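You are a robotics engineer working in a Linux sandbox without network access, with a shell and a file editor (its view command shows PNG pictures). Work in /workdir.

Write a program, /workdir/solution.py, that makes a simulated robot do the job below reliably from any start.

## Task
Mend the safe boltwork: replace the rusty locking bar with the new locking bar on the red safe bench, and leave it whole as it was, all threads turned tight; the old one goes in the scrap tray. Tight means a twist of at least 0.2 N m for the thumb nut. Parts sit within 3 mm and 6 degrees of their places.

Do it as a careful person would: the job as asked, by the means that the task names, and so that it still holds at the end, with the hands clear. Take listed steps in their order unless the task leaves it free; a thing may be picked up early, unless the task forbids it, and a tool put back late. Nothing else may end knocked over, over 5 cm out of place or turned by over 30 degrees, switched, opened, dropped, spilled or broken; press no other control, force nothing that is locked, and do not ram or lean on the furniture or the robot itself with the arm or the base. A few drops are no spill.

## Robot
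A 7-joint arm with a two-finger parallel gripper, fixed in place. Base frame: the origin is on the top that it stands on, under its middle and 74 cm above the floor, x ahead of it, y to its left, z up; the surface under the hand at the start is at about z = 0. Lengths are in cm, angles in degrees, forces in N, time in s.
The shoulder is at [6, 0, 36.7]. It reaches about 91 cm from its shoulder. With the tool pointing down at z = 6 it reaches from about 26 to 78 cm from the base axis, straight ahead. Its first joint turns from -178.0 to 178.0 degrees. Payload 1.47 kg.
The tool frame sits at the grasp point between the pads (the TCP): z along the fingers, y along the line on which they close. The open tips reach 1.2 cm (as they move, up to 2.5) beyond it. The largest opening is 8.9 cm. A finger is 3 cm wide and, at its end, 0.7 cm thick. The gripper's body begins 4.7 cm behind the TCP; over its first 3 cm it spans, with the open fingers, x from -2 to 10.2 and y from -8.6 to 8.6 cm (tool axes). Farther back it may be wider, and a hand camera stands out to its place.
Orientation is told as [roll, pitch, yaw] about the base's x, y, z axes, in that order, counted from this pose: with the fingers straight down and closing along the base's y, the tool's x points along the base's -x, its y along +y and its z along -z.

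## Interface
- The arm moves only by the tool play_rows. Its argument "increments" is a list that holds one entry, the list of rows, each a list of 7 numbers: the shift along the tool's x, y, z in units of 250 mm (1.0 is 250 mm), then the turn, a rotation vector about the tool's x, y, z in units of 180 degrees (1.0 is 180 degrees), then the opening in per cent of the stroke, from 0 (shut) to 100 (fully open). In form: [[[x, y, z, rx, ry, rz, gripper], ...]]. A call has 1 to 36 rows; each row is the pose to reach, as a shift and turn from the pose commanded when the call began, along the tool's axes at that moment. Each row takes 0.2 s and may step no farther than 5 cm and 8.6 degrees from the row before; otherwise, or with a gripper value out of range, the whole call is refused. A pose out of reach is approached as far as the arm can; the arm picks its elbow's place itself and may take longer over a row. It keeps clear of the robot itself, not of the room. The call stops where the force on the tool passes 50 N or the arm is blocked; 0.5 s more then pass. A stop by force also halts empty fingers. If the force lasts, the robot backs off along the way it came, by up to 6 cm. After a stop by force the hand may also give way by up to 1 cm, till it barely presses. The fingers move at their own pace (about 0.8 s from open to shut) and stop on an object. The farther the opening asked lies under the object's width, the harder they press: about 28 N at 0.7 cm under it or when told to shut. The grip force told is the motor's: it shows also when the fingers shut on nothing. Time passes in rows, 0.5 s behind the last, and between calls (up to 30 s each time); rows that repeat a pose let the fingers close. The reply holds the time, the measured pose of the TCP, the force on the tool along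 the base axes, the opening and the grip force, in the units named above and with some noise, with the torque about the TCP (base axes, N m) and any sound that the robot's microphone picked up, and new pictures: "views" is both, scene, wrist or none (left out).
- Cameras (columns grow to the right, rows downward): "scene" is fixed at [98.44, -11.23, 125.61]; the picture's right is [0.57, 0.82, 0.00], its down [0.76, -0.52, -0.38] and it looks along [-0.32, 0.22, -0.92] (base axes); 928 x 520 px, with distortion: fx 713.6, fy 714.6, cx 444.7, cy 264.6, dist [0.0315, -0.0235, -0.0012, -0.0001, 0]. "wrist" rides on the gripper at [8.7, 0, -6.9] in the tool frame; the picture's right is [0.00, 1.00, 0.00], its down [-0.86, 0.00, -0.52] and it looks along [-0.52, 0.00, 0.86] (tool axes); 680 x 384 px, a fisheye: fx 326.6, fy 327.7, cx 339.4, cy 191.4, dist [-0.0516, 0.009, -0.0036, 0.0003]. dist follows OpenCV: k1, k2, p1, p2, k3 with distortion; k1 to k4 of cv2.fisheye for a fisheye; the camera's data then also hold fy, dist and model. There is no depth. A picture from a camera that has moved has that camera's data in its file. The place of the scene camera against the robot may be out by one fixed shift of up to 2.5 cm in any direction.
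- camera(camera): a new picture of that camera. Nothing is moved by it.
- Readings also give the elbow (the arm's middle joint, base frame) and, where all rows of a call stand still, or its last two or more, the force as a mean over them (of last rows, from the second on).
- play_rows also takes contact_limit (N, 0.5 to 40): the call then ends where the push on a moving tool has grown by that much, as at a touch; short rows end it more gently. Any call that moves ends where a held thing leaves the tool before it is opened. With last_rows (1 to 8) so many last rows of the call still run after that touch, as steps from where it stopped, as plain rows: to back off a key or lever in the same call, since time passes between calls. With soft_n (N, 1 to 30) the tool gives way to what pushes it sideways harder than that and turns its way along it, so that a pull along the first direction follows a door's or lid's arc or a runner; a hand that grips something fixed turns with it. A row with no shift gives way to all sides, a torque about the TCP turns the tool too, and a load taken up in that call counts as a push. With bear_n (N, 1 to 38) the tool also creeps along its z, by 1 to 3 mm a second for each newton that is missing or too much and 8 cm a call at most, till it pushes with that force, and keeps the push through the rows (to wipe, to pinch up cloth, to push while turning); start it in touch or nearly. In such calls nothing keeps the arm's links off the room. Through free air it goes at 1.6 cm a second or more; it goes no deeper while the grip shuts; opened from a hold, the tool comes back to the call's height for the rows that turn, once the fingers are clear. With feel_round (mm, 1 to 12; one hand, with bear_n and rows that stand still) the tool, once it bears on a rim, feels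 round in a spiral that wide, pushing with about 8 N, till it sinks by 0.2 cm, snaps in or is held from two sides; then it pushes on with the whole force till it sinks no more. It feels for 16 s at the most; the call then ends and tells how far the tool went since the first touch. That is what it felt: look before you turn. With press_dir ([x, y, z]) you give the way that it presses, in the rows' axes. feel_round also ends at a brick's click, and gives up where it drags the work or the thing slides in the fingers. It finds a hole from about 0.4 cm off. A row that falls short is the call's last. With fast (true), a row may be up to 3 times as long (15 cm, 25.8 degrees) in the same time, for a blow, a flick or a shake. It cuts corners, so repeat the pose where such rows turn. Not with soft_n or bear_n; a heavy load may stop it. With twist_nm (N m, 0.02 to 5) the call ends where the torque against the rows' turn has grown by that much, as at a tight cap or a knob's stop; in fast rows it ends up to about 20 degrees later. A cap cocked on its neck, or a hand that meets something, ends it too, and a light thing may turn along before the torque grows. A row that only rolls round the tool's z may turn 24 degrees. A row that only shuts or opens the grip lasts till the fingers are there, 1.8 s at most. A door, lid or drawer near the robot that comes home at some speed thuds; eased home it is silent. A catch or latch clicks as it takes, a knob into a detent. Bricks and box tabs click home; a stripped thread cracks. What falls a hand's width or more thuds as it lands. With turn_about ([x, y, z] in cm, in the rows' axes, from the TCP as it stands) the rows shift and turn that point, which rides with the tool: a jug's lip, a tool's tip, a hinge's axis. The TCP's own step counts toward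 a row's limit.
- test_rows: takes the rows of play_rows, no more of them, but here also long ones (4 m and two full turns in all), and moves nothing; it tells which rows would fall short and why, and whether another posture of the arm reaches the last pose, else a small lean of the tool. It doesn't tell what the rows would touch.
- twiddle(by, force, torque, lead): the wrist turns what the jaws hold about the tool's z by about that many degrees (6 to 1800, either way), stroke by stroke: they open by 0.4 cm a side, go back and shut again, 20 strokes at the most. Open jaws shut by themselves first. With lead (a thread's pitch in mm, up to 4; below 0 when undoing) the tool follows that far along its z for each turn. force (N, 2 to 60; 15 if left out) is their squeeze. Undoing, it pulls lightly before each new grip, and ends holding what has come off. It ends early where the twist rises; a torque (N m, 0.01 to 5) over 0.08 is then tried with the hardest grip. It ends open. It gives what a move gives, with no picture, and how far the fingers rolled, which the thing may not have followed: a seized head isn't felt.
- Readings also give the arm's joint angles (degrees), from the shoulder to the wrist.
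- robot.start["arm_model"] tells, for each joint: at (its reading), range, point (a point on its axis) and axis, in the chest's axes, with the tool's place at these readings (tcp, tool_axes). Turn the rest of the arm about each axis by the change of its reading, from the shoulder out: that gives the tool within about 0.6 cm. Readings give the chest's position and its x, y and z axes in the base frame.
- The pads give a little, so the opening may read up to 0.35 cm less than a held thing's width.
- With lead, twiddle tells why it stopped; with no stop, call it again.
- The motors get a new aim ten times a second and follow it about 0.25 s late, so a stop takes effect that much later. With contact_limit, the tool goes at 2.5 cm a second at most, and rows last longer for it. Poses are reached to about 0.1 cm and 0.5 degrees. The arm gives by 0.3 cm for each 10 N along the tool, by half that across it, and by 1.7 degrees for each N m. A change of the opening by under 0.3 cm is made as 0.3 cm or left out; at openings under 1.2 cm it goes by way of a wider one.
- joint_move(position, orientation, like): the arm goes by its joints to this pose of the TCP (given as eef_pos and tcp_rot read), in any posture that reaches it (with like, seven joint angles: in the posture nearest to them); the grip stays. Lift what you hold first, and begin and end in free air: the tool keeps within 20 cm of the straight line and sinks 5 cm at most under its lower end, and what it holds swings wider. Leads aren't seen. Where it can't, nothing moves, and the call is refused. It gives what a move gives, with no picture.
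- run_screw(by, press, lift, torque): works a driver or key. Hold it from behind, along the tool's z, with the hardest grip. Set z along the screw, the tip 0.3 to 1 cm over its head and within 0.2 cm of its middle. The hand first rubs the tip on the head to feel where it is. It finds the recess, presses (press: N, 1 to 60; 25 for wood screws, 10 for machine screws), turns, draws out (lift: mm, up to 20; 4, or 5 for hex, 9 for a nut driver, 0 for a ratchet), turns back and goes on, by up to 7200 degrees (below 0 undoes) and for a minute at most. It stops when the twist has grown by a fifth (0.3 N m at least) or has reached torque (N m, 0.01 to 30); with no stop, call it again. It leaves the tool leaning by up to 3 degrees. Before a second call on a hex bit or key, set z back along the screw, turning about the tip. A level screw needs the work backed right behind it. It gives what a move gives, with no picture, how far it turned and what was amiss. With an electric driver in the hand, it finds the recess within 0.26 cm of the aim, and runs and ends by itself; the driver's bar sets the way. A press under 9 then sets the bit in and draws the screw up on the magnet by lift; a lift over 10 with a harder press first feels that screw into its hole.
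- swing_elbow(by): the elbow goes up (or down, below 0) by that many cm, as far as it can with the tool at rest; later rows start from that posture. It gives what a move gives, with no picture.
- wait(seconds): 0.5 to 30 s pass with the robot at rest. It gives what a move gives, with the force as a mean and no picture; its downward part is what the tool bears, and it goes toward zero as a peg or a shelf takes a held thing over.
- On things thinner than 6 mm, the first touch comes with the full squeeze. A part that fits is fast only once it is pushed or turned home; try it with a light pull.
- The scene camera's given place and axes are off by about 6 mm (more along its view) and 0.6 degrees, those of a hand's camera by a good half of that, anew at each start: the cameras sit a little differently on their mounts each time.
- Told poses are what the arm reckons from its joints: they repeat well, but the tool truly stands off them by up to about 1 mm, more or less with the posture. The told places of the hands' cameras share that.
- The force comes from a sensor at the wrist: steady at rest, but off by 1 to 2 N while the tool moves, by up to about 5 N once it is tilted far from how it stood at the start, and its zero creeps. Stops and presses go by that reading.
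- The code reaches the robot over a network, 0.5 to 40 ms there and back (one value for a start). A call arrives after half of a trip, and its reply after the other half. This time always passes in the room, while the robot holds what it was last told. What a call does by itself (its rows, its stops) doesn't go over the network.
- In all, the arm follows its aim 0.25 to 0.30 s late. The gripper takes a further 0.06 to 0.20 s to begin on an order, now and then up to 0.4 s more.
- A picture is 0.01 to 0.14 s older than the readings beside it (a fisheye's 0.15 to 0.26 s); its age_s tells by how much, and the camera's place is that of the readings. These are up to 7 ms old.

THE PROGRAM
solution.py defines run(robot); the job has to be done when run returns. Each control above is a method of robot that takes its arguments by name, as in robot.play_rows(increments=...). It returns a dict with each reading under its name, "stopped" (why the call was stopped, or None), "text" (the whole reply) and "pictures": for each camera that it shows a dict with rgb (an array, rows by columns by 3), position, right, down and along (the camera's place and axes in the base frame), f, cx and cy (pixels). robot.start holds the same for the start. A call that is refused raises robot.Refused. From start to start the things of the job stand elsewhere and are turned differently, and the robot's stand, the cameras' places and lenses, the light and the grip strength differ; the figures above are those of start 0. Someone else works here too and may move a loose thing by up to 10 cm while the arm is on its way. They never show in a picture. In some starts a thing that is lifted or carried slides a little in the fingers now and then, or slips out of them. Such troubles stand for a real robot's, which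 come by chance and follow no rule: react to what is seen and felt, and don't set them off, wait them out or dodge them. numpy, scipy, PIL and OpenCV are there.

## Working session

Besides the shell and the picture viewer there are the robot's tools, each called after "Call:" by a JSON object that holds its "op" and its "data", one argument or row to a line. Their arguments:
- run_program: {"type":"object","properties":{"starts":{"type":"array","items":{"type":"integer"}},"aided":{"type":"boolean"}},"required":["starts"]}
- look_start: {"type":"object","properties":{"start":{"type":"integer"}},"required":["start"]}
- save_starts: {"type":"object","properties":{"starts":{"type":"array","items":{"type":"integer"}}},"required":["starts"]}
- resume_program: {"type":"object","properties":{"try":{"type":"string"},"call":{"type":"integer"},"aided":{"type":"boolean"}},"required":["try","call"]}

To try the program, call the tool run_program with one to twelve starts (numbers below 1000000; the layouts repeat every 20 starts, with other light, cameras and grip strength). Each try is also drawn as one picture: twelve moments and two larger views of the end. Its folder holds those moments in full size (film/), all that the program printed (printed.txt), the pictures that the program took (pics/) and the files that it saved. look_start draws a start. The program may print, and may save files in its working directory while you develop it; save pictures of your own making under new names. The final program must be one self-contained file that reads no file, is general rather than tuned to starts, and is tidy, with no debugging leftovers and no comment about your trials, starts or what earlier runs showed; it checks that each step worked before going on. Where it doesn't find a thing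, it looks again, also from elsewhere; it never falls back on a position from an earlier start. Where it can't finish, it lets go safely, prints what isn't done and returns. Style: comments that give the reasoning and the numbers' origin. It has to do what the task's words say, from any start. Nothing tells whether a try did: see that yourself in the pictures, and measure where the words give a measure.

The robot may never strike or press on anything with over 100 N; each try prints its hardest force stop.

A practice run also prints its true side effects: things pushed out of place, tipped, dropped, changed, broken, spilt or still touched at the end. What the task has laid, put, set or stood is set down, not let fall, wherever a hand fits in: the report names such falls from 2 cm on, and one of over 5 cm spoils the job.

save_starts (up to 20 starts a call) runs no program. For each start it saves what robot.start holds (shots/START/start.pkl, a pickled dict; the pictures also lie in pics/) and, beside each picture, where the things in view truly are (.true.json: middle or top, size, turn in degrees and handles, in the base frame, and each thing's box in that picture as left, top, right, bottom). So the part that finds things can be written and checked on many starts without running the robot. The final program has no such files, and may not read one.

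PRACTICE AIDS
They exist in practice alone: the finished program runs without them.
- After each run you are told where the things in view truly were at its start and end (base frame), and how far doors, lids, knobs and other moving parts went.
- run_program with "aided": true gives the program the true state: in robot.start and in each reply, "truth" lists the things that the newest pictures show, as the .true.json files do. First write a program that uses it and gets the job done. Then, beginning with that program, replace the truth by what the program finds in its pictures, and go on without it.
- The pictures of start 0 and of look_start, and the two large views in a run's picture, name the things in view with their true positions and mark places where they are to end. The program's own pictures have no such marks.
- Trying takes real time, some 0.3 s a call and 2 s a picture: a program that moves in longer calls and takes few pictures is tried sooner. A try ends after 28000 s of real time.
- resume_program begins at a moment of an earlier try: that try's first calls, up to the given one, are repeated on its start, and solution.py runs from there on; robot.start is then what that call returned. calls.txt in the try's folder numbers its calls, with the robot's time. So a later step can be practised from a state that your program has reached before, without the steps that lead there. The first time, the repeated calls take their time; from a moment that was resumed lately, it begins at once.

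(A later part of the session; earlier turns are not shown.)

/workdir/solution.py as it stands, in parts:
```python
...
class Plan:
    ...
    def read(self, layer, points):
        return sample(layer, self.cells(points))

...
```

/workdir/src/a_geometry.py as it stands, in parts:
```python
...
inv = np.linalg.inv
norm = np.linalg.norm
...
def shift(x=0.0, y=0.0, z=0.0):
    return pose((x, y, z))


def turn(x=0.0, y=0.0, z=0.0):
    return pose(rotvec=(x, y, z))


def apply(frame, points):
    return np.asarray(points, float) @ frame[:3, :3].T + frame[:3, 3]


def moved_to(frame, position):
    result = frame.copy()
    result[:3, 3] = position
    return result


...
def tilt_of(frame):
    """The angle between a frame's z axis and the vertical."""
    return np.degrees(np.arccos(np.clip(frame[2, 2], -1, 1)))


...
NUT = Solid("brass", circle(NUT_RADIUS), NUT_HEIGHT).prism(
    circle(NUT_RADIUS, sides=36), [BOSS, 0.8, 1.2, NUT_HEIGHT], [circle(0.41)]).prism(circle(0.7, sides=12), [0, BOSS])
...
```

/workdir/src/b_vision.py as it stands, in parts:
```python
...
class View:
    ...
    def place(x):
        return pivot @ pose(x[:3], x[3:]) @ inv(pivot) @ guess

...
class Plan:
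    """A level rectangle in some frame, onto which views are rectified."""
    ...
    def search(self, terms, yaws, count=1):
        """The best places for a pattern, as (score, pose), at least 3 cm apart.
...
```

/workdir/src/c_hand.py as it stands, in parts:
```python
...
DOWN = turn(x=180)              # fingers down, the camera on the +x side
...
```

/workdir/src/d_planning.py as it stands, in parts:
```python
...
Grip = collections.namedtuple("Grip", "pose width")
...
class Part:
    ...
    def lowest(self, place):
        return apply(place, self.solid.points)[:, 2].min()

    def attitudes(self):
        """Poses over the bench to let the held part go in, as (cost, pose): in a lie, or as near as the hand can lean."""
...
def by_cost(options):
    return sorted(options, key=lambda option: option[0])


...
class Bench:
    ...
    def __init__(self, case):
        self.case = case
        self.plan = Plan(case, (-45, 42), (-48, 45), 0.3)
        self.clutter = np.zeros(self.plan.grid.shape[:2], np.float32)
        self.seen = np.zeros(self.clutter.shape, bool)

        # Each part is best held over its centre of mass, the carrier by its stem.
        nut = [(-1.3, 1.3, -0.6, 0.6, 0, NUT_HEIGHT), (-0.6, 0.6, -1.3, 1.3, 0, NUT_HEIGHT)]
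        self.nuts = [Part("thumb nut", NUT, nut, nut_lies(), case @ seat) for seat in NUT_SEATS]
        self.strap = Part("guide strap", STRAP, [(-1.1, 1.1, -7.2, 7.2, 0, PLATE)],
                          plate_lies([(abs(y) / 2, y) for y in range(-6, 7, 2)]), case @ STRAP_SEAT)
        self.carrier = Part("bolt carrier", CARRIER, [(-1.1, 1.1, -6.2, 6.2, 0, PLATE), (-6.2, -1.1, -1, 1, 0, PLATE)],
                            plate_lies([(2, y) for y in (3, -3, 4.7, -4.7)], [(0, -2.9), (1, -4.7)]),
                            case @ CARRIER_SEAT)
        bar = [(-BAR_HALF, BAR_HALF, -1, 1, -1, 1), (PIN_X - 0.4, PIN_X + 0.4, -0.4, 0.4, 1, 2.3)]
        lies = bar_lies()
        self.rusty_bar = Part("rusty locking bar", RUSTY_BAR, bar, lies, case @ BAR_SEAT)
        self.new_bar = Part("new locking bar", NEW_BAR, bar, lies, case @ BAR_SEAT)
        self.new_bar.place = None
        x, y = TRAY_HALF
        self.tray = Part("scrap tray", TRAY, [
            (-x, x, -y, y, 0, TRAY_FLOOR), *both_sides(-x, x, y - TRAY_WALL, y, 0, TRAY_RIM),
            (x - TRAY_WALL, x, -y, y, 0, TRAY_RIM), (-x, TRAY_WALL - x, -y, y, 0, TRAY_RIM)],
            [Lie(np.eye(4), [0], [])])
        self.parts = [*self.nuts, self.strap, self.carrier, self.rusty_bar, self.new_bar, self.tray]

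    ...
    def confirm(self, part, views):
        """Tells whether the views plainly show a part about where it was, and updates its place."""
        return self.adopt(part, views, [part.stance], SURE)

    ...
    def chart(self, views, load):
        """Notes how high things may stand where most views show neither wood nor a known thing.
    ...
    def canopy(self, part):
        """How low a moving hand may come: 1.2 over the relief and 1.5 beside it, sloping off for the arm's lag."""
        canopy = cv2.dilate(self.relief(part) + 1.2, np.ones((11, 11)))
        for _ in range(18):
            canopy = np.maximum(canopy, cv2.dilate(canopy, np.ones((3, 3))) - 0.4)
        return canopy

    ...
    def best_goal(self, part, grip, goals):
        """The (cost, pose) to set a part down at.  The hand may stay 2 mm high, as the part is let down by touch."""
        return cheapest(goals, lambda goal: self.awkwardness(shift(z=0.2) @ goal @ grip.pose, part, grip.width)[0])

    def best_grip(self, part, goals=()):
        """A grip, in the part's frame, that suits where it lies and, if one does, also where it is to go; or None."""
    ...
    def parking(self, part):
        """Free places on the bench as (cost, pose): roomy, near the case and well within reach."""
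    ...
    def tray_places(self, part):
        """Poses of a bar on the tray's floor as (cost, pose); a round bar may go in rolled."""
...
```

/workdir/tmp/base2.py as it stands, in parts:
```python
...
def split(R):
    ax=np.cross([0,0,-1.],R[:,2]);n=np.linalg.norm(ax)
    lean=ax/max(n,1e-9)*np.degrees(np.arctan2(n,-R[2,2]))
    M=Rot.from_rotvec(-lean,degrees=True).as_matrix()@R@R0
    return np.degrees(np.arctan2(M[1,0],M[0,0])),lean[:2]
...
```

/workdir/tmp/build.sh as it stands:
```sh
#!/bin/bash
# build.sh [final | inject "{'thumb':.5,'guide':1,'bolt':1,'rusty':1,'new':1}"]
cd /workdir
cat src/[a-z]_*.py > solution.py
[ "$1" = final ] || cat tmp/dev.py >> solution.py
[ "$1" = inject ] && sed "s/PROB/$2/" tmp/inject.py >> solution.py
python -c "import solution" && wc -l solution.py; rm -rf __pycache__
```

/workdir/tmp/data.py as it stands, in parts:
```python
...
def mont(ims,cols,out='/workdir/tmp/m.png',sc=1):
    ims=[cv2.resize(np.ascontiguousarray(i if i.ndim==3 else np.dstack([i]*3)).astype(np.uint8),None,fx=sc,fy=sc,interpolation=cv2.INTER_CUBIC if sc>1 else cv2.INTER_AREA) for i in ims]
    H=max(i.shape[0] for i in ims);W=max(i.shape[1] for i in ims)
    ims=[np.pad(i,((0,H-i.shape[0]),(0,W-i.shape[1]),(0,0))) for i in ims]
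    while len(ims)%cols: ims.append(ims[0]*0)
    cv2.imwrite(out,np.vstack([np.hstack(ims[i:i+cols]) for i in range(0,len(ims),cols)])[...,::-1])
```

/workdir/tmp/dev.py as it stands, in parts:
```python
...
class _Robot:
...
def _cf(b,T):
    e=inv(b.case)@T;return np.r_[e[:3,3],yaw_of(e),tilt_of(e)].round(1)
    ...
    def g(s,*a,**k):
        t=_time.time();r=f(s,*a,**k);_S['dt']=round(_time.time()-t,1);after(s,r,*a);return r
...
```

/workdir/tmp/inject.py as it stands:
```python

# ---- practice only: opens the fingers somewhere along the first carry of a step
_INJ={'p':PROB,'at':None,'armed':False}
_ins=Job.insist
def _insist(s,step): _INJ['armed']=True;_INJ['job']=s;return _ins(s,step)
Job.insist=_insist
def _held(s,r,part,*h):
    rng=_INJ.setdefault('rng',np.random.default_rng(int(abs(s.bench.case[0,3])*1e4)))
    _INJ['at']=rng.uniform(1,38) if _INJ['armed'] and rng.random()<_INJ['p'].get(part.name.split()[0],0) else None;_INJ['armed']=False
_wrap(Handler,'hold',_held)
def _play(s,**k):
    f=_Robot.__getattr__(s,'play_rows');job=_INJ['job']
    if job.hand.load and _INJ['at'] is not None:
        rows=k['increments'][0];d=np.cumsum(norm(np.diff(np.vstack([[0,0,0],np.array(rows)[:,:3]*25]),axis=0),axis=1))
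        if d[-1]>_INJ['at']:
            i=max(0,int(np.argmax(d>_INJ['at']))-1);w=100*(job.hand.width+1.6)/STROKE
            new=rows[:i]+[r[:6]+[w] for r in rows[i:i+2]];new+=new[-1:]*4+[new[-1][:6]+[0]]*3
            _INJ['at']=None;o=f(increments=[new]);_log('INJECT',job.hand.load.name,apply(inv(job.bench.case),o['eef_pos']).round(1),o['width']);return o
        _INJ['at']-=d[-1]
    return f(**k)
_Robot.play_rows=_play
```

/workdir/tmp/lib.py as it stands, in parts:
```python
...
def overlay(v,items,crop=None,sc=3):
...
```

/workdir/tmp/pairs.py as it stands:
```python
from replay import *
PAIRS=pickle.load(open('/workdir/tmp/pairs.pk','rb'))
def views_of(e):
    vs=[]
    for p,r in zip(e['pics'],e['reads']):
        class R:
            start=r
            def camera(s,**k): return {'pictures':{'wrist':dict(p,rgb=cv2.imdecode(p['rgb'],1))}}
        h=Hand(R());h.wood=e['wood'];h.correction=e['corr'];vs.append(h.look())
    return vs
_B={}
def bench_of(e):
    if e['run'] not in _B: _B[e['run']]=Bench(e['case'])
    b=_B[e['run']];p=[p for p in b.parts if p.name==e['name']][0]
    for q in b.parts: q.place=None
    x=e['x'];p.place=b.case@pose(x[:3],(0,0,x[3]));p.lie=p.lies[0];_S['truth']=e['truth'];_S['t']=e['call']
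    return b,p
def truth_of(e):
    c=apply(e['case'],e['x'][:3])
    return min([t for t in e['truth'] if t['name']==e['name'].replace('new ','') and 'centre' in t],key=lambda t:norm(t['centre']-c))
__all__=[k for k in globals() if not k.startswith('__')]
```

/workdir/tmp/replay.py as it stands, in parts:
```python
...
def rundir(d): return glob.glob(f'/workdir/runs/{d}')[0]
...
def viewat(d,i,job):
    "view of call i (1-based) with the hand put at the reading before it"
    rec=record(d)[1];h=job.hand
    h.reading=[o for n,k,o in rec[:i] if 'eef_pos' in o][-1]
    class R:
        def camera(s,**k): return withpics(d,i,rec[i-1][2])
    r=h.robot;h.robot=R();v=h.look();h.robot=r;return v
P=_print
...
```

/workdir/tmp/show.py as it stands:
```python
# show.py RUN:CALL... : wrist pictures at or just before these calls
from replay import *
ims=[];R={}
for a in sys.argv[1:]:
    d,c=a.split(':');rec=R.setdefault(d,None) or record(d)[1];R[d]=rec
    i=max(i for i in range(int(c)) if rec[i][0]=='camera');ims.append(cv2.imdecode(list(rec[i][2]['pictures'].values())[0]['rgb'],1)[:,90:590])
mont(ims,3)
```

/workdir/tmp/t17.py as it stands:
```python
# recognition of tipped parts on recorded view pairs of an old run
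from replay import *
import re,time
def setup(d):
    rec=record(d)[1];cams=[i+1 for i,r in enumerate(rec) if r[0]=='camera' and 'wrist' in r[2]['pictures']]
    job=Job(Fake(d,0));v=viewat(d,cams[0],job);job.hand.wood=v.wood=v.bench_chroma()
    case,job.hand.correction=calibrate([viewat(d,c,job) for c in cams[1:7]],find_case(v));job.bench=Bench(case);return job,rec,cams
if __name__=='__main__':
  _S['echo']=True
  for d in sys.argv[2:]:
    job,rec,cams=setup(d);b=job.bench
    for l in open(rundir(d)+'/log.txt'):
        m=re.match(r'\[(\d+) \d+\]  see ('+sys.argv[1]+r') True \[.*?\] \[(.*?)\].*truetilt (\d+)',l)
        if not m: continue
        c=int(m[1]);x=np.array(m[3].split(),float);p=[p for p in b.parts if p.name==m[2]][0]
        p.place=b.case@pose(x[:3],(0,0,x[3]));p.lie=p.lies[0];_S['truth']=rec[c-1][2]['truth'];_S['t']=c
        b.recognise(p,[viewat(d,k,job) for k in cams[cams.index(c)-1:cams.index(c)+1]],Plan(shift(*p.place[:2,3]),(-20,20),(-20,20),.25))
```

```bash
cd /workdir && cat > tmp/t22.py <<'E'
from pairs import *
seen=set();_S['echo']=True
for e in PAIRS:
    if not e['name'].startswith(sys.argv[1]) or (abs(e['x'][0])<.5 and e['x'][2]>7 and len(sys.argv)<3): continue
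    k=(e['run'],tuple(e['x'][:2].round()))
    if k in seen: continue
    seen.add(k)
    b,p=bench_of(e);vs=views_of(e);P(e['run'][4:],end=' ')
    if not b.confirm(p,vs):
        P('   SEARCH',end=' ');b.search(p,vs,Plan(shift(*p.place[:2,3]),(-20,20),(-20,20),.25))
E
(time python3 tmp/t22.py new > tmp/o_new.txt) 2>&1 | grep real & (time python3 tmp/t22.py thumb > tmp/o_thumb.txt) 2>&1 | grep real; wait; cut -c1-170 tmp/o_new.txt | head -60; grep -c . tmp/o_thumb.txt; grep -B1 SEARCH tmp/o_thumb.txt | cut -c1-170
```

```text
real	0m14.947s
real	0m17.886s
start26 [0 188]  see new locking bar True 1.19(1.17)/0 0.81(1.11)/1 0.78(1.08)/2 [ -10.4  -11.3    1.  -169.2    0. ] err [ 0.13 -0.12 -0.05] yaw 1 truetilt 0 0.2
start26 [0 201]  see new locking bar True 1.09(1.09)/1 1.04(1.04)/2 0.98(0.96)/0 [ -11.    -9.9    1.  -171.8   90. ] err [ 0.15 -0.21  0.  ] yaw 1 truetilt 90 0.2
start29 [0 214]  see new locking bar True 1.09(1.07)/0 0.86(1.16)/2 0.82(1.12)/1 [ -4.8  13.8   1.  150.9   0. ] err [-0.07 -0.09 -0.05] yaw -0 truetilt 0 0.2
start32 [0 183]  see new locking bar False 1.07(1.05)/0 0.75(1.05)/2 0.74(1.04)/1 0.2
   SEARCH [0 183]  see new locking bar True 1.10(1.08)/0 0.75(1.05)/2 0.74(1.04)/1 [ 20.3 -14.3   1.2 -13.8   0. ] err [-0.1   0.05  0.17] yaw 0 truetilt 0 1.1
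start36 [0 204]  see new locking bar True 1.12(1.10)/0 0.76(1.06)/1 0.72(1.02)/2 [  15.2  -11.5    1.4 -139.6    4. ] err [-0.07 -0.13  0.09] yaw -0 truetilt 5 0.2
start38 [0 182]  see new locking bar True 1.22(1.20)/0 0.82(1.12)/2 0.80(1.10)/1 [ -5.3 -14.    1.  104.1   0. ] err [-0.01 -0.03 -0.05] yaw -0 truetilt 0 0.2
start38 [0 218]  see new locking bar True 1.22(1.20)/0 0.81(1.11)/2 0.80(1.10)/1 [-34.5 -25.7   1.  107.7   0. ] err [-0.    0.05 -0.05] yaw 1 truetilt 0 0.2
start20 [0 165]  see new locking bar True 1.15(1.13)/0 0.75(1.05)/2 0.72(1.02)/1 [ -6.8 -13.3   1.2  19.2   3.3] err [0.12 0.19 0.2 ] yaw -0 truetilt 0 0.2
start21 [0 165]  see new locking bar True 1.13(1.11)/0 0.75(1.05)/2 0.74(1.04)/1 [ 11.  -11.4   1.  -42.1   0. ] err [ 0.07 -0.05 -0.05] yaw -0 truetilt 0 0.2
start25 [0 165]  see new locking bar True 1.14(1.18)/0 0.89(1.16)/2 0.86(1.13)/1 [ 11.7 -12.8   1.4  95.7   4.1] err [-0.13 -0.16  0.05] yaw -1 truetilt 3 0.2
start25 [0 204]  see new locking bar True 1.17(1.15)/0 0.78(1.08)/2 0.77(1.07)/1 [ 16.6 -15.    1.    5.6   0. ] err [ 0.02 -0.17 -0.05] yaw 0 truetilt 0 0.2
start26 [0 169]  see new locking bar True 1.20(1.18)/0 0.82(1.12)/1 0.81(1.11)/2 [ -10.3  -11.3    1.  -169.2    0. ] err [ 0.13 -0.1  -0.05] yaw 1 truetilt 0 0.2
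start26 [0 190]  see new locking bar True 1.17(1.15)/0 0.80(1.10)/1 0.79(1.09)/2 [ -3.   16.5   1.  177.5   0. ] err [ 0.16 -0.15 -0.05] yaw 0 truetilt 0 0.2
start26 [0 233]  see new locking bar True 1.11(1.09)/0 0.76(1.06)/2 0.75(1.05)/1 [  0.   16.5   1.  177.3   2.5] err [ 0.21 -0.09 -0.  ] yaw 0 truetilt 0 0.2
start26 [0 348]  see new locking bar True 1.16(1.14)/0 0.78(1.08)/1 0.77(1.07)/2 [  0.3  16.6   1.  177.3   2.3] err [ 0.16 -0.1  -0.04] yaw 0 truetilt 0 0.2
start27 [0 168]  see new locking bar True 1.22(1.20)/0 0.83(1.13)/2 0.83(1.13)/1 [ 20.2 -10.5   1.  -12.6   0. ] err [ 0.14  0.15 -0.05] yaw 1 truetilt 0 0.2
start27 [0 177]  see new locking bar True 1.17(1.15)/0 0.80(1.10)/1 0.78(1.08)/2 [ 11.1 -13.5   1.  -13.7   0. ] err [ 0.1   0.04 -0.05] yaw 0 truetilt 0 0.2
start27 [0 181]  see new locking bar True 1.16(1.14)/0 0.78(1.08)/2 0.78(1.08)/1 [ 11.1 -13.4   1.  -13.5   0. ] err [ 0.05  0.12 -0.05] yaw 1 truetilt 0 0.2
start29 [0 165]  see new locking bar True 1.22(1.20)/0 0.89(1.19)/2 0.84(1.14)/1 [ -4.8  13.9   0.9 150.6   2.3] err [-0.02 -0.07 -0.15] yaw -1 truetilt 0 0.2
start30 [0 165]  see new locking bar True 1.15(1.13)/0 0.76(1.06)/2 0.76(1.06)/1 [ 16.8  -6.6   1.7 132.1   0. ] err [-0.07  0.19  0.1 ] yaw -3 truetilt 11 0.2
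start30 [0 185]  see new locking bar True 1.29(1.27)/0 0.89(1.19)/1 0.88(1.18)/2 [-26.9 -18.    1.  123.4   0. ] err [ 0.04  0.02 -0.05] yaw 0 truetilt 0 0.2
start33 [0 165]  see new locking bar True 1.12(1.10)/0 0.77(1.07)/2 0.75(1.05)/1 [ -3.6 -14.9   1.  -48.9   0. ] err [ 0.11 -0.1  -0.05] yaw -1 truetilt 0 0.2
start35 [0 165]  see new locking bar True 1.18(1.16)/0 0.79(1.09)/2 0.77(1.07)/1 [  8.5  -8.    1.  -66.7   0. ] err [ 0.05  0.01 -0.05] yaw -1 truetilt 0 0.2
start36 [0 174]  see new locking bar True 1.14(1.12)/0 0.77(1.07)/2 0.76(1.06)/1 [  15.2  -11.4    1.5 -139.     4.3] err [-0.02 -0.14  0.22] yaw -0 truetilt 5 0.2
start37 [0 183]  see new locking bar False 1.05(1.05)/2 0.98(0.98)/1 0.88(0.86)/0 0.2
   SEARCH [0 183]  see new locking bar True 1.05(1.05)/2 0.98(0.98)/1 0.88(0.86)/0 [ 13.7  -3.6   1.3 -37.6  90.7] err [-0.07  0.02 -0.16] yaw -0 truetilt 90 1.0
start38 [0 165]  see new locking bar True 1.18(1.16)/0 0.79(1.09)/2 0.77(1.07)/1 [ -5.4 -14.    1.  104.7   0. ] err [-0.05 -0.02 -0.05] yaw 1 truetilt 0 0.2
42
start37 [0 47]  see thumb nut False 0.94(0.94)/1 0.89(0.89)/2 0.62(0.90)/0 0.2
   SEARCH [0 47]  see thumb nut True 0.94(0.94)/1 0.89(0.89)/2 0.62(0.90)/0 [ -7.1  -7.4   8.1 144.8  90. ] err [ 0.33 -0.33  0.07] yaw 154 truetilt 112 0.7
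```

```bash
cd /workdir && sed -n '/INJECT rusty/,$p' runs/014_start47/log.txt | cut -c1-200 | head -30; echo; sed -n '/INJECT bolt/,$p' runs/014_start48/log.txt | grep -n -E 'INJECT|see|survey (bolt|guide)' | cut -c1-200 | head -50
```

```text
[154 673] INJECT rusty locking bar [ 4.2 -0.  14.3] 0.0
[154 673] ## Trying again: the rusty locking bar has left the fingers.
[158 679]  see scrap tray True 1.44(1.42)/0 [13.5  5.6  0.  20.2  0. ] err [-0.01 -0.04  0.  ] yaw 0 truetilt 0 0.1
[162 686]  see rusty locking bar False 0.36(0.38)/1 0.36(0.37)/2 0.32(0.30)/0 1.2
[170 698]  survey thumb nut True 1.00(1.14)/1 0.80(1.01)/2 0.59(1.01)/0 [  9.5  -9.6   1.9 -17.7 131.9] err [ 0.3  -0.15  0.3 ] yaw 46 truetilt 47 0.5
[170 698]  survey thumb nut True 1.24(1.23)/0 0.97(1.05)/1 0.96(1.26)/2 [  8.8 -12.9   0.    0.2   0. ] err [ 0.06 -0.11  0.  ] yaw -142 truetilt 0 0.5
[170 698]  survey guide strap True 1.30(1.28)/0 [ -8.9 -16.4   0.   54.    0. ] err [ 0.15  0.05 -0.05] yaw 0 truetilt 0 0.1
[170 698]  survey bolt carrier True 1.51(1.49)/0 [-13.3 -28.3   0.  -60.    0. ] err [ 0.06  0.01 -0.05] yaw 0 truetilt 0 0.1
[170 698]  survey rusty locking bar False 0.36(0.42)/1 0.33(0.42)/2 0.26(0.34)/0 2.1
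[170 698]  survey new locking bar True 1.11(1.09)/0 0.75(1.05)/2 0.75(1.05)/1 [ 20.2 -10.4   1.  -13.    0. ] err [ 0.1   0.06 -0.05] yaw 0 truetilt 0 0.3
[170 698]  survey scrap tray True 1.33(1.31)/0 [13.4  5.5  0.  20.2  0. ]  0.1
[174 709]  see rusty locking bar False 0.41(0.39)/0 0.39(0.39)/2 0.38(0.38)/1 1.4
[182 721]  survey thumb nut True 1.01(1.15)/1 0.86(1.02)/2 0.60(1.02)/0 [  8.2  -8.9   0.6 -17.7  48.2] err [ 0.07 -0.01  0.05] yaw 46 truetilt 47 0.6
[182 721]  survey thumb nut True 1.19(1.21)/0 0.99(1.06)/1 0.97(1.25)/2 [  8.8 -13.    0.    0.    0. ] err [ 0.07 -0.15  0.  ] yaw -142 truetilt 0 0.5
[182 721]  survey guide strap True 1.30(1.28)/0 [ -8.9 -16.5   0.   54.    0. ] err [ 0.16  0.03 -0.05] yaw 0 truetilt 0 0.1
[182 721]  survey bolt carrier True 1.52(1.50)/0 [-13.3 -28.3   0.  -60.1   0. ] err [ 0.06 -0.01 -0.05] yaw -0 truetilt 0 0.1
[182 721]  survey rusty locking bar False 0.40(0.42)/2 0.40(0.41)/1 0.36(0.40)/0 2.1
[182 721]  survey new locking bar True 1.12(1.10)/0 0.81(0.93)/2 0.74(1.04)/1 [ 20.2 -10.5   1.  -13.5   0. ] err [ 0.16 -0.01 -0.05] yaw -0 truetilt 0 0.3
[182 721]  survey scrap tray True 1.34(1.32)/0 [13.4  5.5  0.  20.   0. ]  0.1
[186 731]  see rusty locking bar False 0.49(0.47)/0 0.47(0.47)/2 0.47(0.47)/1 1.1
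[194 743]  survey thumb nut True 1.01(1.16)/1 0.92(1.06)/2 0.66(1.08)/0 [  9.5  -9.7   2.  -18.6 134.9] err [ 0.34 -0.16  0.32] yaw 45 truetilt 47 0.5
[194 743]  survey thumb nut True 1.12(1.18)/0 0.97(1.23)/2 0.97(1.04)/1 [  8.8 -12.9   0.    0.    0. ] err [ 0.01 -0.11  0.  ] yaw -142 truetilt 0 0.5
[194 743]  survey guide strap True 1.30(1.28)/0 [ -8.9 -16.4   0.   53.9   0. ] err [ 0.17  0.05 -0.05] yaw -0 truetilt 0 0.1
[194 743]  survey bolt carrier True 1.52(1.50)/0 [-13.3 -28.3   0.  -60.    0. ] err [ 0.06 -0.   -0.05] yaw 0 truetilt 0 0.1
[194 743]  survey rusty locking bar False 0.32(0.33)/0 0.29(0.33)/2 0.26(0.26)/1 2.6
[194 743]  survey new locking bar True 0.99(1.10)/0 0.88(1.05)/2 0.86(1.03)/1 [ 20.2 -10.5   1.  -13.4   0. ] err [ 0.18  0.   -0.05] yaw -0 truetilt 0 0.5
[194 743]  survey scrap tray True 1.35(1.33)/0 [13.4  5.5  0.  20.   0. ]  0.1
[198 754]  see rusty locking bar False 0.43(0.41)/0 0.41(0.41)/2 0.41(0.41)/1 1.7
[206 766]  survey thumb nut True 1.02(1.16)/1 0.85(1.06)/2 0.68(1.06)/0 [  8.2  -8.9   0.6 -17.8  47.8] err [ 0.06 -0.02  0.03] yaw 46 truetilt 47 0.5
[206 766]  survey thumb nut True 1.20(1.20)/0 0.95(0.95)/1 0.94(1.22)/2 [  8.9 -12.9   0.   -0.    0. ] err [ 0.11 -0.06  0.  ] yaw -142 truetilt 0 0.5

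1:[118 562] INJECT bolt carrier [-10.5  -0.1  11.4] 0.0
3:[123 570]  see bolt carrier True 1.24(1.24)/0 [-7.7 -0.1  7.5  0.3  6.8]  0.1
8:[143 609]  see bolt carrier True 1.58(1.56)/0 [-21.  -24.1   0.  -18.3   0. ]  0.1
9:[147 616]  see scrap tray True 1.48(1.46)/0 [13.2  5.6  0.  34.1  0. ]  0.1
10:[151 623]  see rusty locking bar True 1.23(1.21)/0 [-3.2 -0.   6.2  0.2  0. ]  0.1
14:[160 642] INJECT rusty locking bar [ 9.3 -0.  13. ] 0.0
16:[165 648]  see scrap tray True 1.27(1.25)/0 [13.6  5.8  0.  32.6  0. ]  0.1
17:[169 655]  see rusty locking bar True 1.20(1.23)/2 1.12(1.16)/1 0.85(1.17)/0 [10.6  5.3  2.4 52.9 86.1]  1.2
18:[173 661]  see rusty locking bar True 1.15(1.19)/2 1.07(1.11)/1 0.83(1.15)/0 [10.8  5.3  2.5 53.1 87.8]  0.3
24:[194 702]  see scrap tray True 1.46(1.44)/0 [13.6  5.8  0.  32.7  0. ]  0.1
25:[198 708]  see rusty locking bar True 1.20(1.20)/2 1.13(1.13)/1 0.86(1.14)/0 [13.5  5.8  1.5 18.1 90. ]  0.3
26:[202 716]  see new locking bar True 1.18(1.16)/0 0.79(1.09)/2 0.79(1.09)/1 [  6.8 -12.9   1.   26.3   0. ]  0.2
29:[211 737] INJECT new locking bar [ 9.5 -0.  12.9] 0.0
31:[216 743]  see new locking bar True 1.09(1.09)/2 1.05(1.05)/1 0.88(0.89)/0 [13.2 -2.8  1.4 15.4 90. ]  0.8
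32:[220 749]  see new locking bar True 1.08(1.10)/2 1.06(1.07)/1 0.96(0.96)/0 [13.3 -2.8  1.3 15.9 91.7]  0.2
40:[246 807]  survey guide strap True 1.27(1.25)/0 [ -7.6 -24.5   0.  -94.9   0. ]  0.1
41:[246 807]  survey bolt carrier True 1.20(1.19)/0 [-21.1 -24.1   0.1 -18.7   2.2]  0.1
45:[250 815]  see new locking bar True 1.21(1.21)/2 1.16(1.16)/1 0.98(0.97)/0 [  5.5  -8.9   1.  -78.   90. ]  0.3
52:[306 928]  see bolt carrier True 1.58(1.56)/0 [-21.  -24.1   0.  -18.2   0. ]  0.1
55:[315 948] INJECT bolt carrier [-16.8 -11.7  14.4] 0.0
57:[319 954]  see bolt carrier False 0.69(0.69)/0 0.6
60:[328 966]  survey guide strap True 1.31(1.29)/0 [ -7.6 -24.6   0.  -94.8   0. ]  0.1
61:[328 966]  survey bolt carrier True 0.85(0.84)/0 [-15.9 -10.9   0.4  50.    3. ]  1.2
64:[332 976]  see bolt carrier False 0.67(0.67)/0 0.6
67:[340 987]  survey guide strap True 1.35(1.33)/0 [ -7.6 -24.5   0.2 -94.8   0. ]  0.1
68:[340 987]  survey bolt carrier True 0.86(0.86)/0 [-15.9 -10.9   0.7  51.6   6.7]  1.2
71:[344 997]  see bolt carrier True 0.82(0.83)/0 [-15.7 -10.5   1.2  47.6   8. ]  0.6
80:[373 1060]  see bolt carrier True 1.30(1.28)/0 [-8.1 -0.1  8.5  2.9  0. ]  0.5
85:[393 1093]  see bolt carrier True 1.28(1.26)/0 [-7.6 -0.   7.2 -0.3  0. ]  0.1
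86:[397 1100]  see guide strap True 1.52(1.50)/0 [ -7.6 -24.6   0.  -94.8   0. ]  0.1
89:[406 1121] INJECT guide strap [-1.7 -5.3 14.3] 0.0
91:[410 1128]  see guide strap True 1.13(1.12)/0 [ -3.9 -15.3   0.4  30.4   4.8] err [-0.31 -0.98 -2.14] yaw 11 truetilt 21 0.3
92:[414 1134]  see guide strap True 1.29(1.34)/0 [ -2.9 -14.7   2.5  19.6  21.4] err [-0.02  0.03 -0.06] yaw -0 truetilt 21 0.1
98:[438 1177]  see guide strap True 1.28(1.26)/0 [-0.  -0.1  7.1  0.1  0. ] err [ 0.   -0.04 -0.15] yaw 0 truetilt 0 0.1
103:[458 1212]  see guide strap True 1.31(1.29)/0 [-0.   0.1  7.2  0.1  0. ] err [-0.02  0.07 -0.05] yaw 0 truetilt 0 0.1
104:[462 1220]  see thumb nut True 1.42(1.40)/0 1.12(1.42)/2 1.09(1.17)/1 [ -6.  -16.5   0.  176.6   0. ] err [ 0.    0.04 -0.  ] yaw 22 truetilt 0 0.3
109:[484 1260]  see thumb nut True 1.35(1.33)/0 [ -0.   -2.5   8.8 180.    0. ] err [-0.07  0.03  0.07] yaw 22 truetilt 0 0.1
113:[500 1435]  see thumb nut True 1.30(1.28)/0 [ -0.1  -2.5   8.  179.9   0. ] err [-0.09  0.02  0.02] yaw 30 truetilt 0 0.1
114:[504 1442]  see thumb nut True 1.39(1.39)/2 1.17(1.28)/1 0.99(1.27)/0 [  5.3 -18.    1.6 134.7 180. ] err [-0.04  0.03  0.  ] yaw 10 truetilt 180 0.2
119:[524 1488]  see thumb nut True 1.42(1.40)/0 1.11(1.41)/2 1.03(1.11)/1 [ -3.4 -16.4   0.  -45.2   0. ] err [0.02 0.08 0.  ] yaw -111 truetilt 0 0.9
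124:[545 1528]  see thumb nut True 1.35(1.33)/0 [  -0.1    2.5    8.7 -150.     0. ] err [-0.05  0.03 -0.01] yaw 113 truetilt 0 0.0
128:[562 1724]  see thumb nut True 1.27(1.25)/0 [  -0.1    2.5    7.9 -150.3    0. ] err [-0.06 -0.   -0.06] yaw 133 truetilt 0 0.0
129:[566 1731]  see scrap tray True 1.45(1.43)/0 [13.6  6.   0.  31.9  0. ] err [-0.11  0.1   0.  ] yaw 0 truetilt 0 0.0
130:[570 1738]  see rusty locking bar True 1.21(1.21)/2 1.17(1.17)/1 0.89(1.17)/0 [13.5  6.   1.5 17.2 90. ] err [-0.08  0.04  0.05] yaw 0 truetilt 90 0.3
```

```bash
cd /workdir && cat > tmp/t24.py <<'E'
# search on recorded views of old runs with all other parts placed from the log
from t17 import *
def state(d,upto):
    job,rec,cams=setup(d);b=job.bench;nut=0;n=0
    for l in open(rundir(d)+'/log.txt'):
        m=re.match(r'\[(\d+) \d+\]  (see|survey|seek) ([a-z ]+) True \S+/(\d).*?\[(.*?)\]',l)
        if not m or int(m[1])>upto: continue
        x=np.array(m[5].split(),float);ps=[p for p in b.parts if p.name==m[3]]
        if len(ps)>1:
            c=apply(b.case,x[:3]);ds=[norm(p.place[:3,3]-c) for p in ps]
            p=ps[int(np.argmin(ds))] if min(ds)<3 else ps[nut]
            nut=ps.index(p)
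        else: p=ps[0]
        p.lie=p.lies[int(m[4])];p.place=moved_to(b.case@turn(z=x[3])@p.lie.pose,apply(b.case,x[:3]))
    return job,rec,cams
def last(cams,c,n): i=cams.index(c);return cams[i-n+1:i+1]
if __name__=='__main__':
  _S['echo']=True
  for d,name,cs,guess in [('014_start47','rusty_bar',[(162,2),(170,4),(174,2),(182,4),(186,2),(198,2)],(4,0,9)),('014_start48','carrier',[(319,2),(328,4),(332,2),(340,4),(344,2)],(-16,-11,9)),('014_start48','strap',[(410,2),(414,2)],(-2,-5,9))]:
    job,rec,cams=state(d,cs[0][0]-1);b=job.bench;p=getattr(b,name)
    allv=[]
    for c,n in cs:
        p.place=b.case@shift(*guess);_S['truth']=rec[c-1][2].get('truth');_S['t']=c
        vs=[viewat(d,k,job) for k in last(cams,c,n)]
        if n==2: allv+=vs
        b.search(p,vs,b.plan if n==4 else Plan(shift(*p.place[:2,3]),(-20,20),(-20,20),.25))
    p.place=b.case@shift(*guess);t=time.time()
    b.search(p,allv[:5],Plan(shift(*p.place[:2,3]),(-20,20),(-20,20),.25));P(time.time()-t)
    mont([overlay(v,[(p.solid,p.place)]) for v in allv[:2]],2,f'/workdir/tmp/m_{name}.png') if 0 else 0
E
sed -n '/from data/,$p' tmp/lib.py; grep -n -A12 'def mont' tmp/data.py; python3 tmp/t24.py
```

```text
from data import *
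np.set_printoptions(precision=2,suppress=True,linewidth=200)
def overlay(v,items,crop=None,sc=3):
    im=cv2.resize(v.rgb.astype(np.uint8),None,fx=sc,fy=sc,interpolation=cv2.INTER_CUBIC)
    h=cv2.resize(v.hidden.astype(np.uint8),None,fx=sc,fy=sc,interpolation=cv2.INTER_NEAREST)
    cv2.drawContours(im,cv2.findContours(h,cv2.RETR_LIST,cv2.CHAIN_APPROX_NONE)[0],-1,(255,0,255),1)
    for solid,place in items:
        sh=v.faces(solid,place);E=solid.edges
        for e,c in ((E[sh[E[:,2]]&sh[E[:,3]]&(np.sum(solid.normals[E[:,2]]*solid.normals[E[:,3]],1)<.5)],(0,255,255)),(E[sh[E[:,2]]&~sh[E[:,3]]],(0,255,0))):
            for q in (v.project(apply(place,solid.points[e[:,:2]].mean(1)))+.5)*sc-.5: cv2.circle(im,tuple(int(round(t)) for t in q),1 if sc>2 else 0,c,-1)
    if crop is not None:
        if len(crop)==2:
            c=v.project(items[0][1][:3,3]).astype(int);x=int(np.clip(c[0]-crop[0]//2,0,v.rgb.shape[1]-crop[0]));y=int(np.clip(c[1]-crop[1]//2,0,v.rgb.shape[0]-crop[1]));crop=(x,y,x+crop[0],y+crop[1])
        im=im[int(crop[1]*sc):int(crop[3]*sc),int(crop[0]*sc):int(crop[2]*sc)]
    return im
def truecase(i):
    t=truth(i)['strap'];return pose((*t['centre'][:2],0),(0,0,t['yaw']))
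CAL=pickle.load(open('/workdir/tmp/cal.pk','rb'))
def mk(p,i,wood=View.WOOD):
    v=View(p,wood,CAL[i][1]);l=p['last'];w=l['width']
    T=np.eye(4);T[:3,:3]=Rotation.from_euler('xyz',l['tcp_rot'],degrees=True).as_matrix()@np.diag([-1,1,-1]);T[:3,3]=l['eef_pos'];v.tool=T
    for a in (0,180): v=v.behind(FINGER,T@turn(z=a)@shift(0,w/2,fingertip(w)))
    return v
def woodof(i):
    v=mk(load(i,'*_over')[1],i);c=v.chroma()[~v.hidden];w=View.WOOD
    for r in (.15,.08): w=np.median(c[norm(c-w,axis=1)<r],0)
    return w
def truebar(i):
    t=truth(i)['bar'];c=np.array(t['centre'],float)
    if t['tilt']<45: c[2]-=.65
    return pose(c,(0,0,t['yaw']))
def wire(v,frame,boxes,sc=3,crop=None,im=None):
    if im is None: im=cv2.resize(np.clip(v.rgb*1.4,0,255).astype(np.uint8),None,fx=sc,fy=sc,interpolation=cv2.INTER_CUBIC)
    for b in boxes:
        C=np.array(list(itertools.product(b[:2],b[2:4],b[4:])),float)
        for i,j in itertools.combinations(range(8),2):
            if (C[i]!=C[j]).sum()==1:
                q=(v.project(apply(frame,np.linspace(C[i],C[j],12)))+.5)*sc-.5
                cv2.polylines(im,[np.round(q).astype(np.int32)],False,(0,255,0),1)
    if crop is not None:
        c=v.project(apply(frame,crop[0])).astype(int);x=int(np.clip(c[0]-crop[1]//2,0,v.rgb.shape[1]-crop[1]));y=int(np.clip(c[1]-crop[2]//2,0,v.rgb.shape[0]-crop[2]))
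        im=im[int(y*sc):int((y+crop[2])*sc),int(x*sc):int((x+crop[1])*sc)]
    return im
OFF={'thumb nut':(0,0,-.8),'guide strap':(0,0,-.35),'bolt carrier':(2.55,0,-.35),'locking bar':(0,0,-.65),'rusty locking bar':(0,0,-.65)}
SOL={'thumb nut':NUT,'guide strap':STRAP,'bolt carrier':CARRIER,'locking bar':NEW_BAR,'rusty locking bar':RUSTY_BAR}
def truepart(p,name,near):
    t=min([t for t in p['truth'] if t['name']==name and 'centre' in t],key=lambda t:norm(np.array(t['centre'])-near))
    return pose(t['centre'],(0,0,t['yaw']))@shift(*OFF[name])
13:def mont(ims,cols,out='/workdir/tmp/m.png',sc=1):
14-    ims=[cv2.resize(np.ascontiguousarray(i if i.ndim==3 else np.dstack([i]*3)).astype(np.uint8),None,fx=sc,fy=sc,interpolation=cv2.INTER_CUBIC if sc>1 else cv2.INTER_AREA) for i in ims]
15-    H=max(i.shape[0] for i in ims);W=max(i.shape[1] for i in ims)
16-    ims=[np.pad(i,((0,H-i.shape[0]),(0,W-i.shape[1]),(0,0))) for i in ims]
17-    while len(ims)%cols: ims.append(ims[0]*0)
18-    cv2.imwrite(out,np.vstack([np.hstack(ims[i:i+cols]) for i in range(0,len(ims),cols)])[...,::-1])Traceback (most recent call last):
  File "/workdir/tmp/t24.py", line 18, in <module>
    _S['echo']=True
    ^^
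NameError: name '_S' is not defined
```

```bash
cd /workdir && sed -i 's/^from t17 import \*/from replay import *\nfrom t17 import */' tmp/t24.py && python3 tmp/t24.py
```

```text
[0 162]  see rusty locking bar True 0.93(0.93)/2 0.86(0.86)/1 0.66(0.64)/0 [   6.    -0.8    5.5 -107.3   89.6] err [-0.65 -0.36  0.06] yaw 93 truetilt 90 1.1
[0 170]  survey rusty locking bar True 0.96(0.96)/2 0.96(0.96)/1 0.81(1.09)/0 [  6.1  -0.8   5.6 170.9  90. ] err [-0.51  0.93  0.21] yaw 11 truetilt 90 2.1
[0 174]  see rusty locking bar True 0.81(0.83)/2 0.76(0.76)/1 0.59(0.57)/0 [  6.1  -0.8   5.6 -86.9  89.3] err [-0.44 -0.36  0.18] yaw 113 truetilt 90 1.3
[0 182]  survey rusty locking bar True 1.14(1.14)/2 1.01(1.01)/1 0.73(1.01)/0 [  6.1  -0.8   5.4 -88.8  90. ] err [0.03 0.05 0.04] yaw 111 truetilt 90 2.1
[0 186]  see rusty locking bar True 0.87(0.87)/2 0.87(0.87)/1 0.77(0.77)/0 [  6.   -0.8   5.4 -28.5  89. ] err [-0.46 -0.3   0.05] yaw 172 truetilt 90 1.2
[0 198]  see rusty locking bar True 1.15(1.15)/1 1.14(1.14)/2 0.84(1.12)/0 [ 6.  -0.8  5.4 72.3 89.8] err [-0.4   0.87 -0.03] yaw -88 truetilt 90 1.2
[0 198]  seek rusty locking bar True 1.22(1.22)/2 1.05(1.05)/1 0.77(1.05)/0 [ 6.1 -0.8  5.4 36.5 89.9] err [ 0.    0.03 -0.  ] yaw -123 truetilt 90 2.7
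2.939014196395874
[0 319]  see bolt carrier False 0.72(0.70)/0 0.2
[0 328]  survey bolt carrier True 1.19(1.17)/0 [-15.5 -11.3   3.7  37.4  42.8]  0.3
[0 332]  see bolt carrier False 0.75(0.73)/0 0.2
[0 340]  survey bolt carrier True 0.99(0.97)/0 [-15.4 -11.1   3.1  26.   59.9]  0.3
[0 344]  see bolt carrier True 1.42(1.40)/0 [-15.5 -11.3   3.5  36.7  43.6]  0.2
[0 344]  seek bolt carrier True 1.47(1.45)/0 [-15.5 -11.3   3.6  36.7  43.5]  0.5
0.8071060180664062
[0 410]  see guide strap True 1.20(1.18)/0 [ -2.6 -14.4   3.4   7.6  35.1] err [0.03 0.34 0.73] yaw -12 truetilt 21 0.2
[0 414]  see guide strap True 1.10(1.08)/0 [ -3.3 -14.7   1.9  25.8  10.7] err [-0.26 -0.16 -0.71] yaw 6 truetilt 21 0.2
[0 414]  survey guide strap True 1.36(1.34)/0 [ -2.9 -14.7   2.5  19.4  21.8] err [-0.02  0.04 -0.05] yaw -0 truetilt 21 0.3
0.5858254432678223
```

```bash
cd /workdir && python3 tmp/show.py 014_start47:160 014_start47:162 014_start48:317 014_start48:319 2>&1 | tail -3
```

```text
(no output)
```

View /workdir/tmp/m.png

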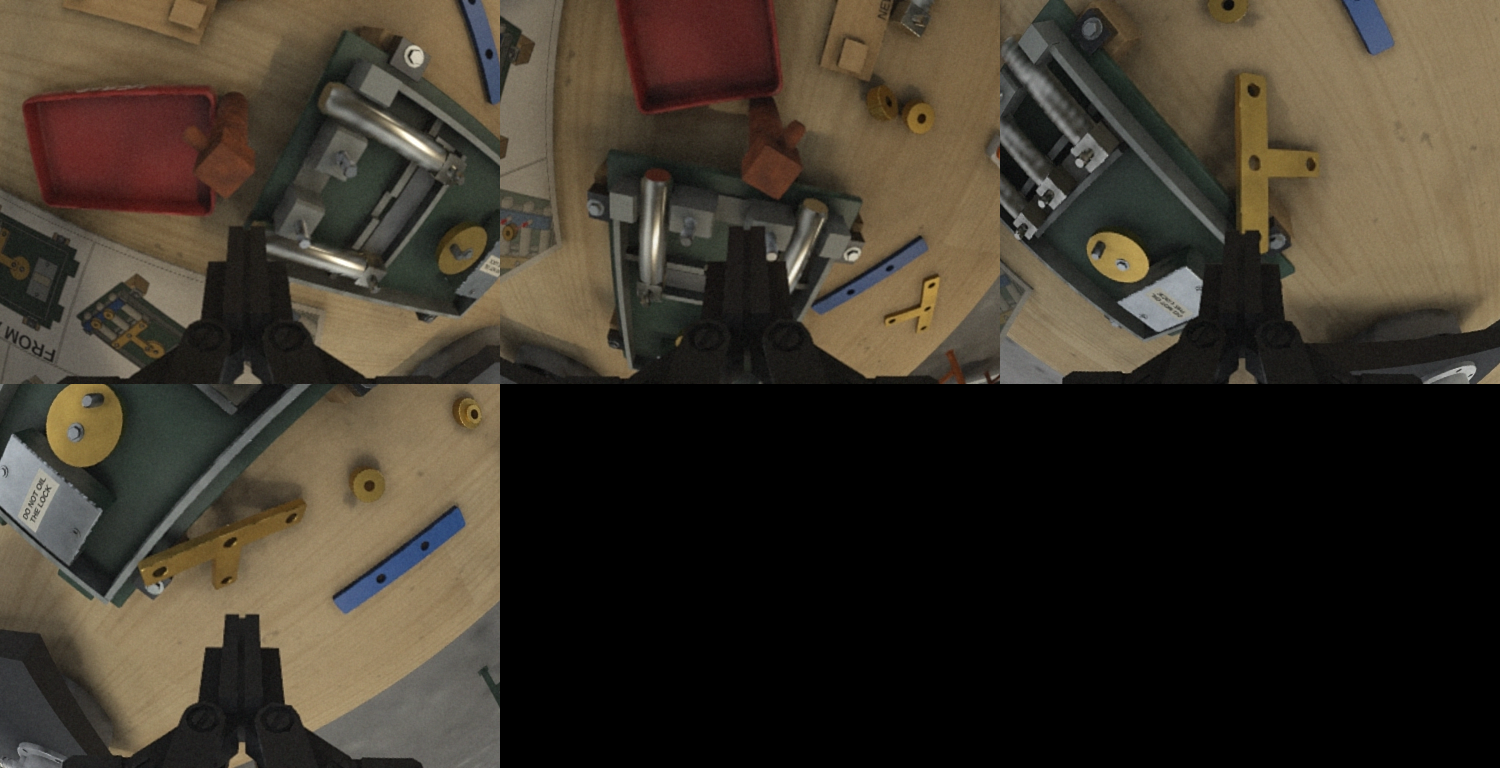

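```bash
cd /workdir && grep -E 'see thumb' runs/014_start41/log.txt | tail -2 | cut -c1-180; grep -E 'see thumb' runs/014_start43/log.txt | tail -2| cut -c1-180; cat > tmp/t25.py <<'E'
from replay import *
from t24 import *
_S['echo']=True
def plan(job,p,goals=None):
    b=job.bench
    t=time.time();g=b.best_grip(p,goals() if goals else ())
    if g is None: P('NO GRIP',time.time()-t);return
    held=inv(g.pose)
    if p.solid is NUT:
        away=(0.01,0,1)@held[:3,:3];held=held@turn(z=np.degrees(np.arctan2(away[1],away[0])))
    p.held,p.width=held,g.width
    t=time.time();P('attitudes',[(round(c,1),round(tilt_of(a)),round(p.lowest(a),2)) for c,a in by_cost(p.attitudes())[:6]])
    gs=goals() if goals else b.parking(p);t1=time.time()
    c,goal=b.best_goal(p,Grip(inv(held),g.width),gs)
    P('goal',c,goal is not None and (_cf(b,goal),'hand lean',tilt_of(goal@inv(held)@DOWN)),len(gs),round(t1-t,1),round(time.time()-t1,1))
    t=time.time();b.canopy(p);P('canopy',time.time()-t)
if __name__=='__main__':
  for d in ['014_start41','014_start43']:
    L=[l for l in open(rundir(d)+'/log.txt') if ' see thumb nut True' in l];c=int(L[-1][1:].split()[0])
    job,rec,cams=state(d,c);b=job.bench
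    sv=[int(l[1:].split()[0]) for l in open(rundir(d)+'/log.txt') if ' survey' in l][-1]
    b.chart([viewat(d,k,job) for k in last(cams,sv,4)],None)
    for p in b.nuts:
        P(d,_cf(b,p.place))
        if not p.upright: plan(job,p)
  for d,name,cs in [('014_start47','rusty_bar',[162,174,186]),('014_start48','carrier',[319,332,344])]:
    job,rec,cams=state(d,cs[0]-1);b=job.bench;p=getattr(b,name);p.place=b.case@shift(0,-8,5)
    b.search(p,[viewat(d,k,job) for c in cs for k in last(cams,c,2)][:5],Plan(shift(*p.place[:2,3]),(-20,20),(-20,20),.25))
    b.chart([viewat(d,k,job) for k in last(cams,cs[1]-4,4)],None)
    plan(job,p,(lambda:b.tray_places(p)) if name=='rusty_bar' else lambda:[(0,p.seat)])
E
python3 tmp/t25.py
```

```text
[517 1500]  see thumb nut True 1.23(1.23)/1 0.93(0.93)/2 0.64(0.92)/0 [  8.9  -5.4   1.3 -88.   90. ] err [0.21 0.01 0.08] yaw -88 truetilt 90 0.3
[530 1522]  see thumb nut True 1.18(1.18)/1 0.93(0.93)/2 0.62(0.90)/0 [  8.9  -5.3   1.3 -91.5  90. ] err [ 0.16 -0.01  0.08] yaw -91 truetilt 90 0.3
[441 1156]  see thumb nut True 1.38(1.38)/2 1.16(1.27)/1 1.05(1.33)/0 [ 11.8   2.4   1.6  89.6 180. ] err [-0.07  0.07  0.  ] yaw 33 truetilt 180 0.3
[454 1177]  see thumb nut True 1.39(1.39)/2 1.14(1.23)/1 0.94(1.22)/0 [ 11.7   2.4   1.6  89.5 180. ] err [-0.08  0.03  0.  ] yaw 33 truetilt 180 0.5
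014_start41 [  0.   -2.4   8.  149.8   0. ]
014_start41 [  8.9  -5.3   1.3 -91.5  90. ]
[0 0]  grip thumb nut 1.6 [-2.2 -0.3  0.8] lean 10 [0.08 3.  ] 0.0
attitudes [(np.float64(3.4), 45, np.float64(0.22)), (np.float64(3.8), 56, np.float64(0.0)), (np.float64(4.0), 90, np.float64(0.0)), (np.float64(4.0), 90, np.float64(0.0)), (np.float64(4.0), 90, np.float64(0.0)), (np.float64(4.0), 90, np.float64(0.0))]
goal 6.698756175911675 (array([ -10.5,  -19.5,    0.8, -133.2,   56.3]), 'hand lean', np.float64(33.750000000000014)) 15200 0.3 0.3
canopy 0.004395008087158203
014_start43 [  9.  -17.5   0.  -90.4   0. ]
014_start43 [ 11.7   2.4   1.6 -90.5 180. ]
[0 0]  grip thumb nut 1.4 [-0.4 -0.  -2.5] lean 38 [1.79 2.8 ] 0.6
attitudes [(np.float64(5.2), 103, np.float64(0.17)), (np.float64(5.3), 109, np.float64(0.0)), (np.float64(5.7), 116, np.float64(0.0)), (np.float64(6.2), 122, np.float64(0.0)), (np.float64(6.6), 129, np.float64(0.0)), (np.float64(7.0), 135, np.float64(0.0))]
goal 8.12085894305447 (array([  -6. ,  -18. ,    1.8, -129.4,  103. ]), 'hand lean', np.float64(39.00000002645609)) 15200 0.2 0.4
canopy 0.004316568374633789
[0 0]  seek rusty locking bar True 1.22(1.22)/1 1.06(1.06)/2 0.77(1.05)/0 [ 6.1 -0.8  5.4 39.8 89.9]  2.9
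[0 0]  grip rusty locking bar 2.0 [-0.2  2.  -0. ] lean 44 [0.31 3.4 ] 4.9
attitudes [(np.float64(0.0), 90, np.float64(0.0)), (np.float64(0.4), 90, np.float64(0.0)), (np.float64(0.8), 90, np.float64(0.0)), (np.float64(1.1), 90, np.float64(0.0)), (np.float64(1.5), 90, np.float64(0.0)), (np.float64(1.9), 90, np.float64(0.0))]
goal 0.36790637355399036 (array([13.9,  4.5,  1.4, 20.2, 90. ]), 'hand lean', np.float64(45.99999999999999)) 2730 0.1 0.0
canopy 0.00429987907409668
[0 0]  seek bolt carrier True 1.47(1.45)/0 [-15.5 -11.3   3.6  36.7  43.5]  0.5
[0 0]  grip bolt carrier 2.0 [-2.9  0.   2.6] lean 44 [0.15 3.4 ] 0.0
attitudes [(np.float64(0.0), 0, np.float64(0.0)), (np.float64(0.0), 0, np.float64(0.0)), (np.float64(0.0), 0, np.float64(0.0)), (np.float64(0.0), 0, np.float64(0.0)), (np.float64(0.0), 0, np.float64(0.0)), (np.float64(0.0), 0, np.float64(0.0))]
goal 0.06243002743310674 (array([-7.6, -0. ,  7.2,  0. ,  0. ]), 'hand lean', np.float64(0.0)) 1 0.0 0.0
canopy 0.004930019378662109
```

```bash
cd /workdir && tmp/build.sh inject "{'thumb':.5,'guide':.4,'bolt':.4,'rusty':.4,'new':.5}" && cp -r src tmp/src_015 && python3 -c "import ast;ast.parse(open('solution.py').read())"
```

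```text
1821 solution.py
```

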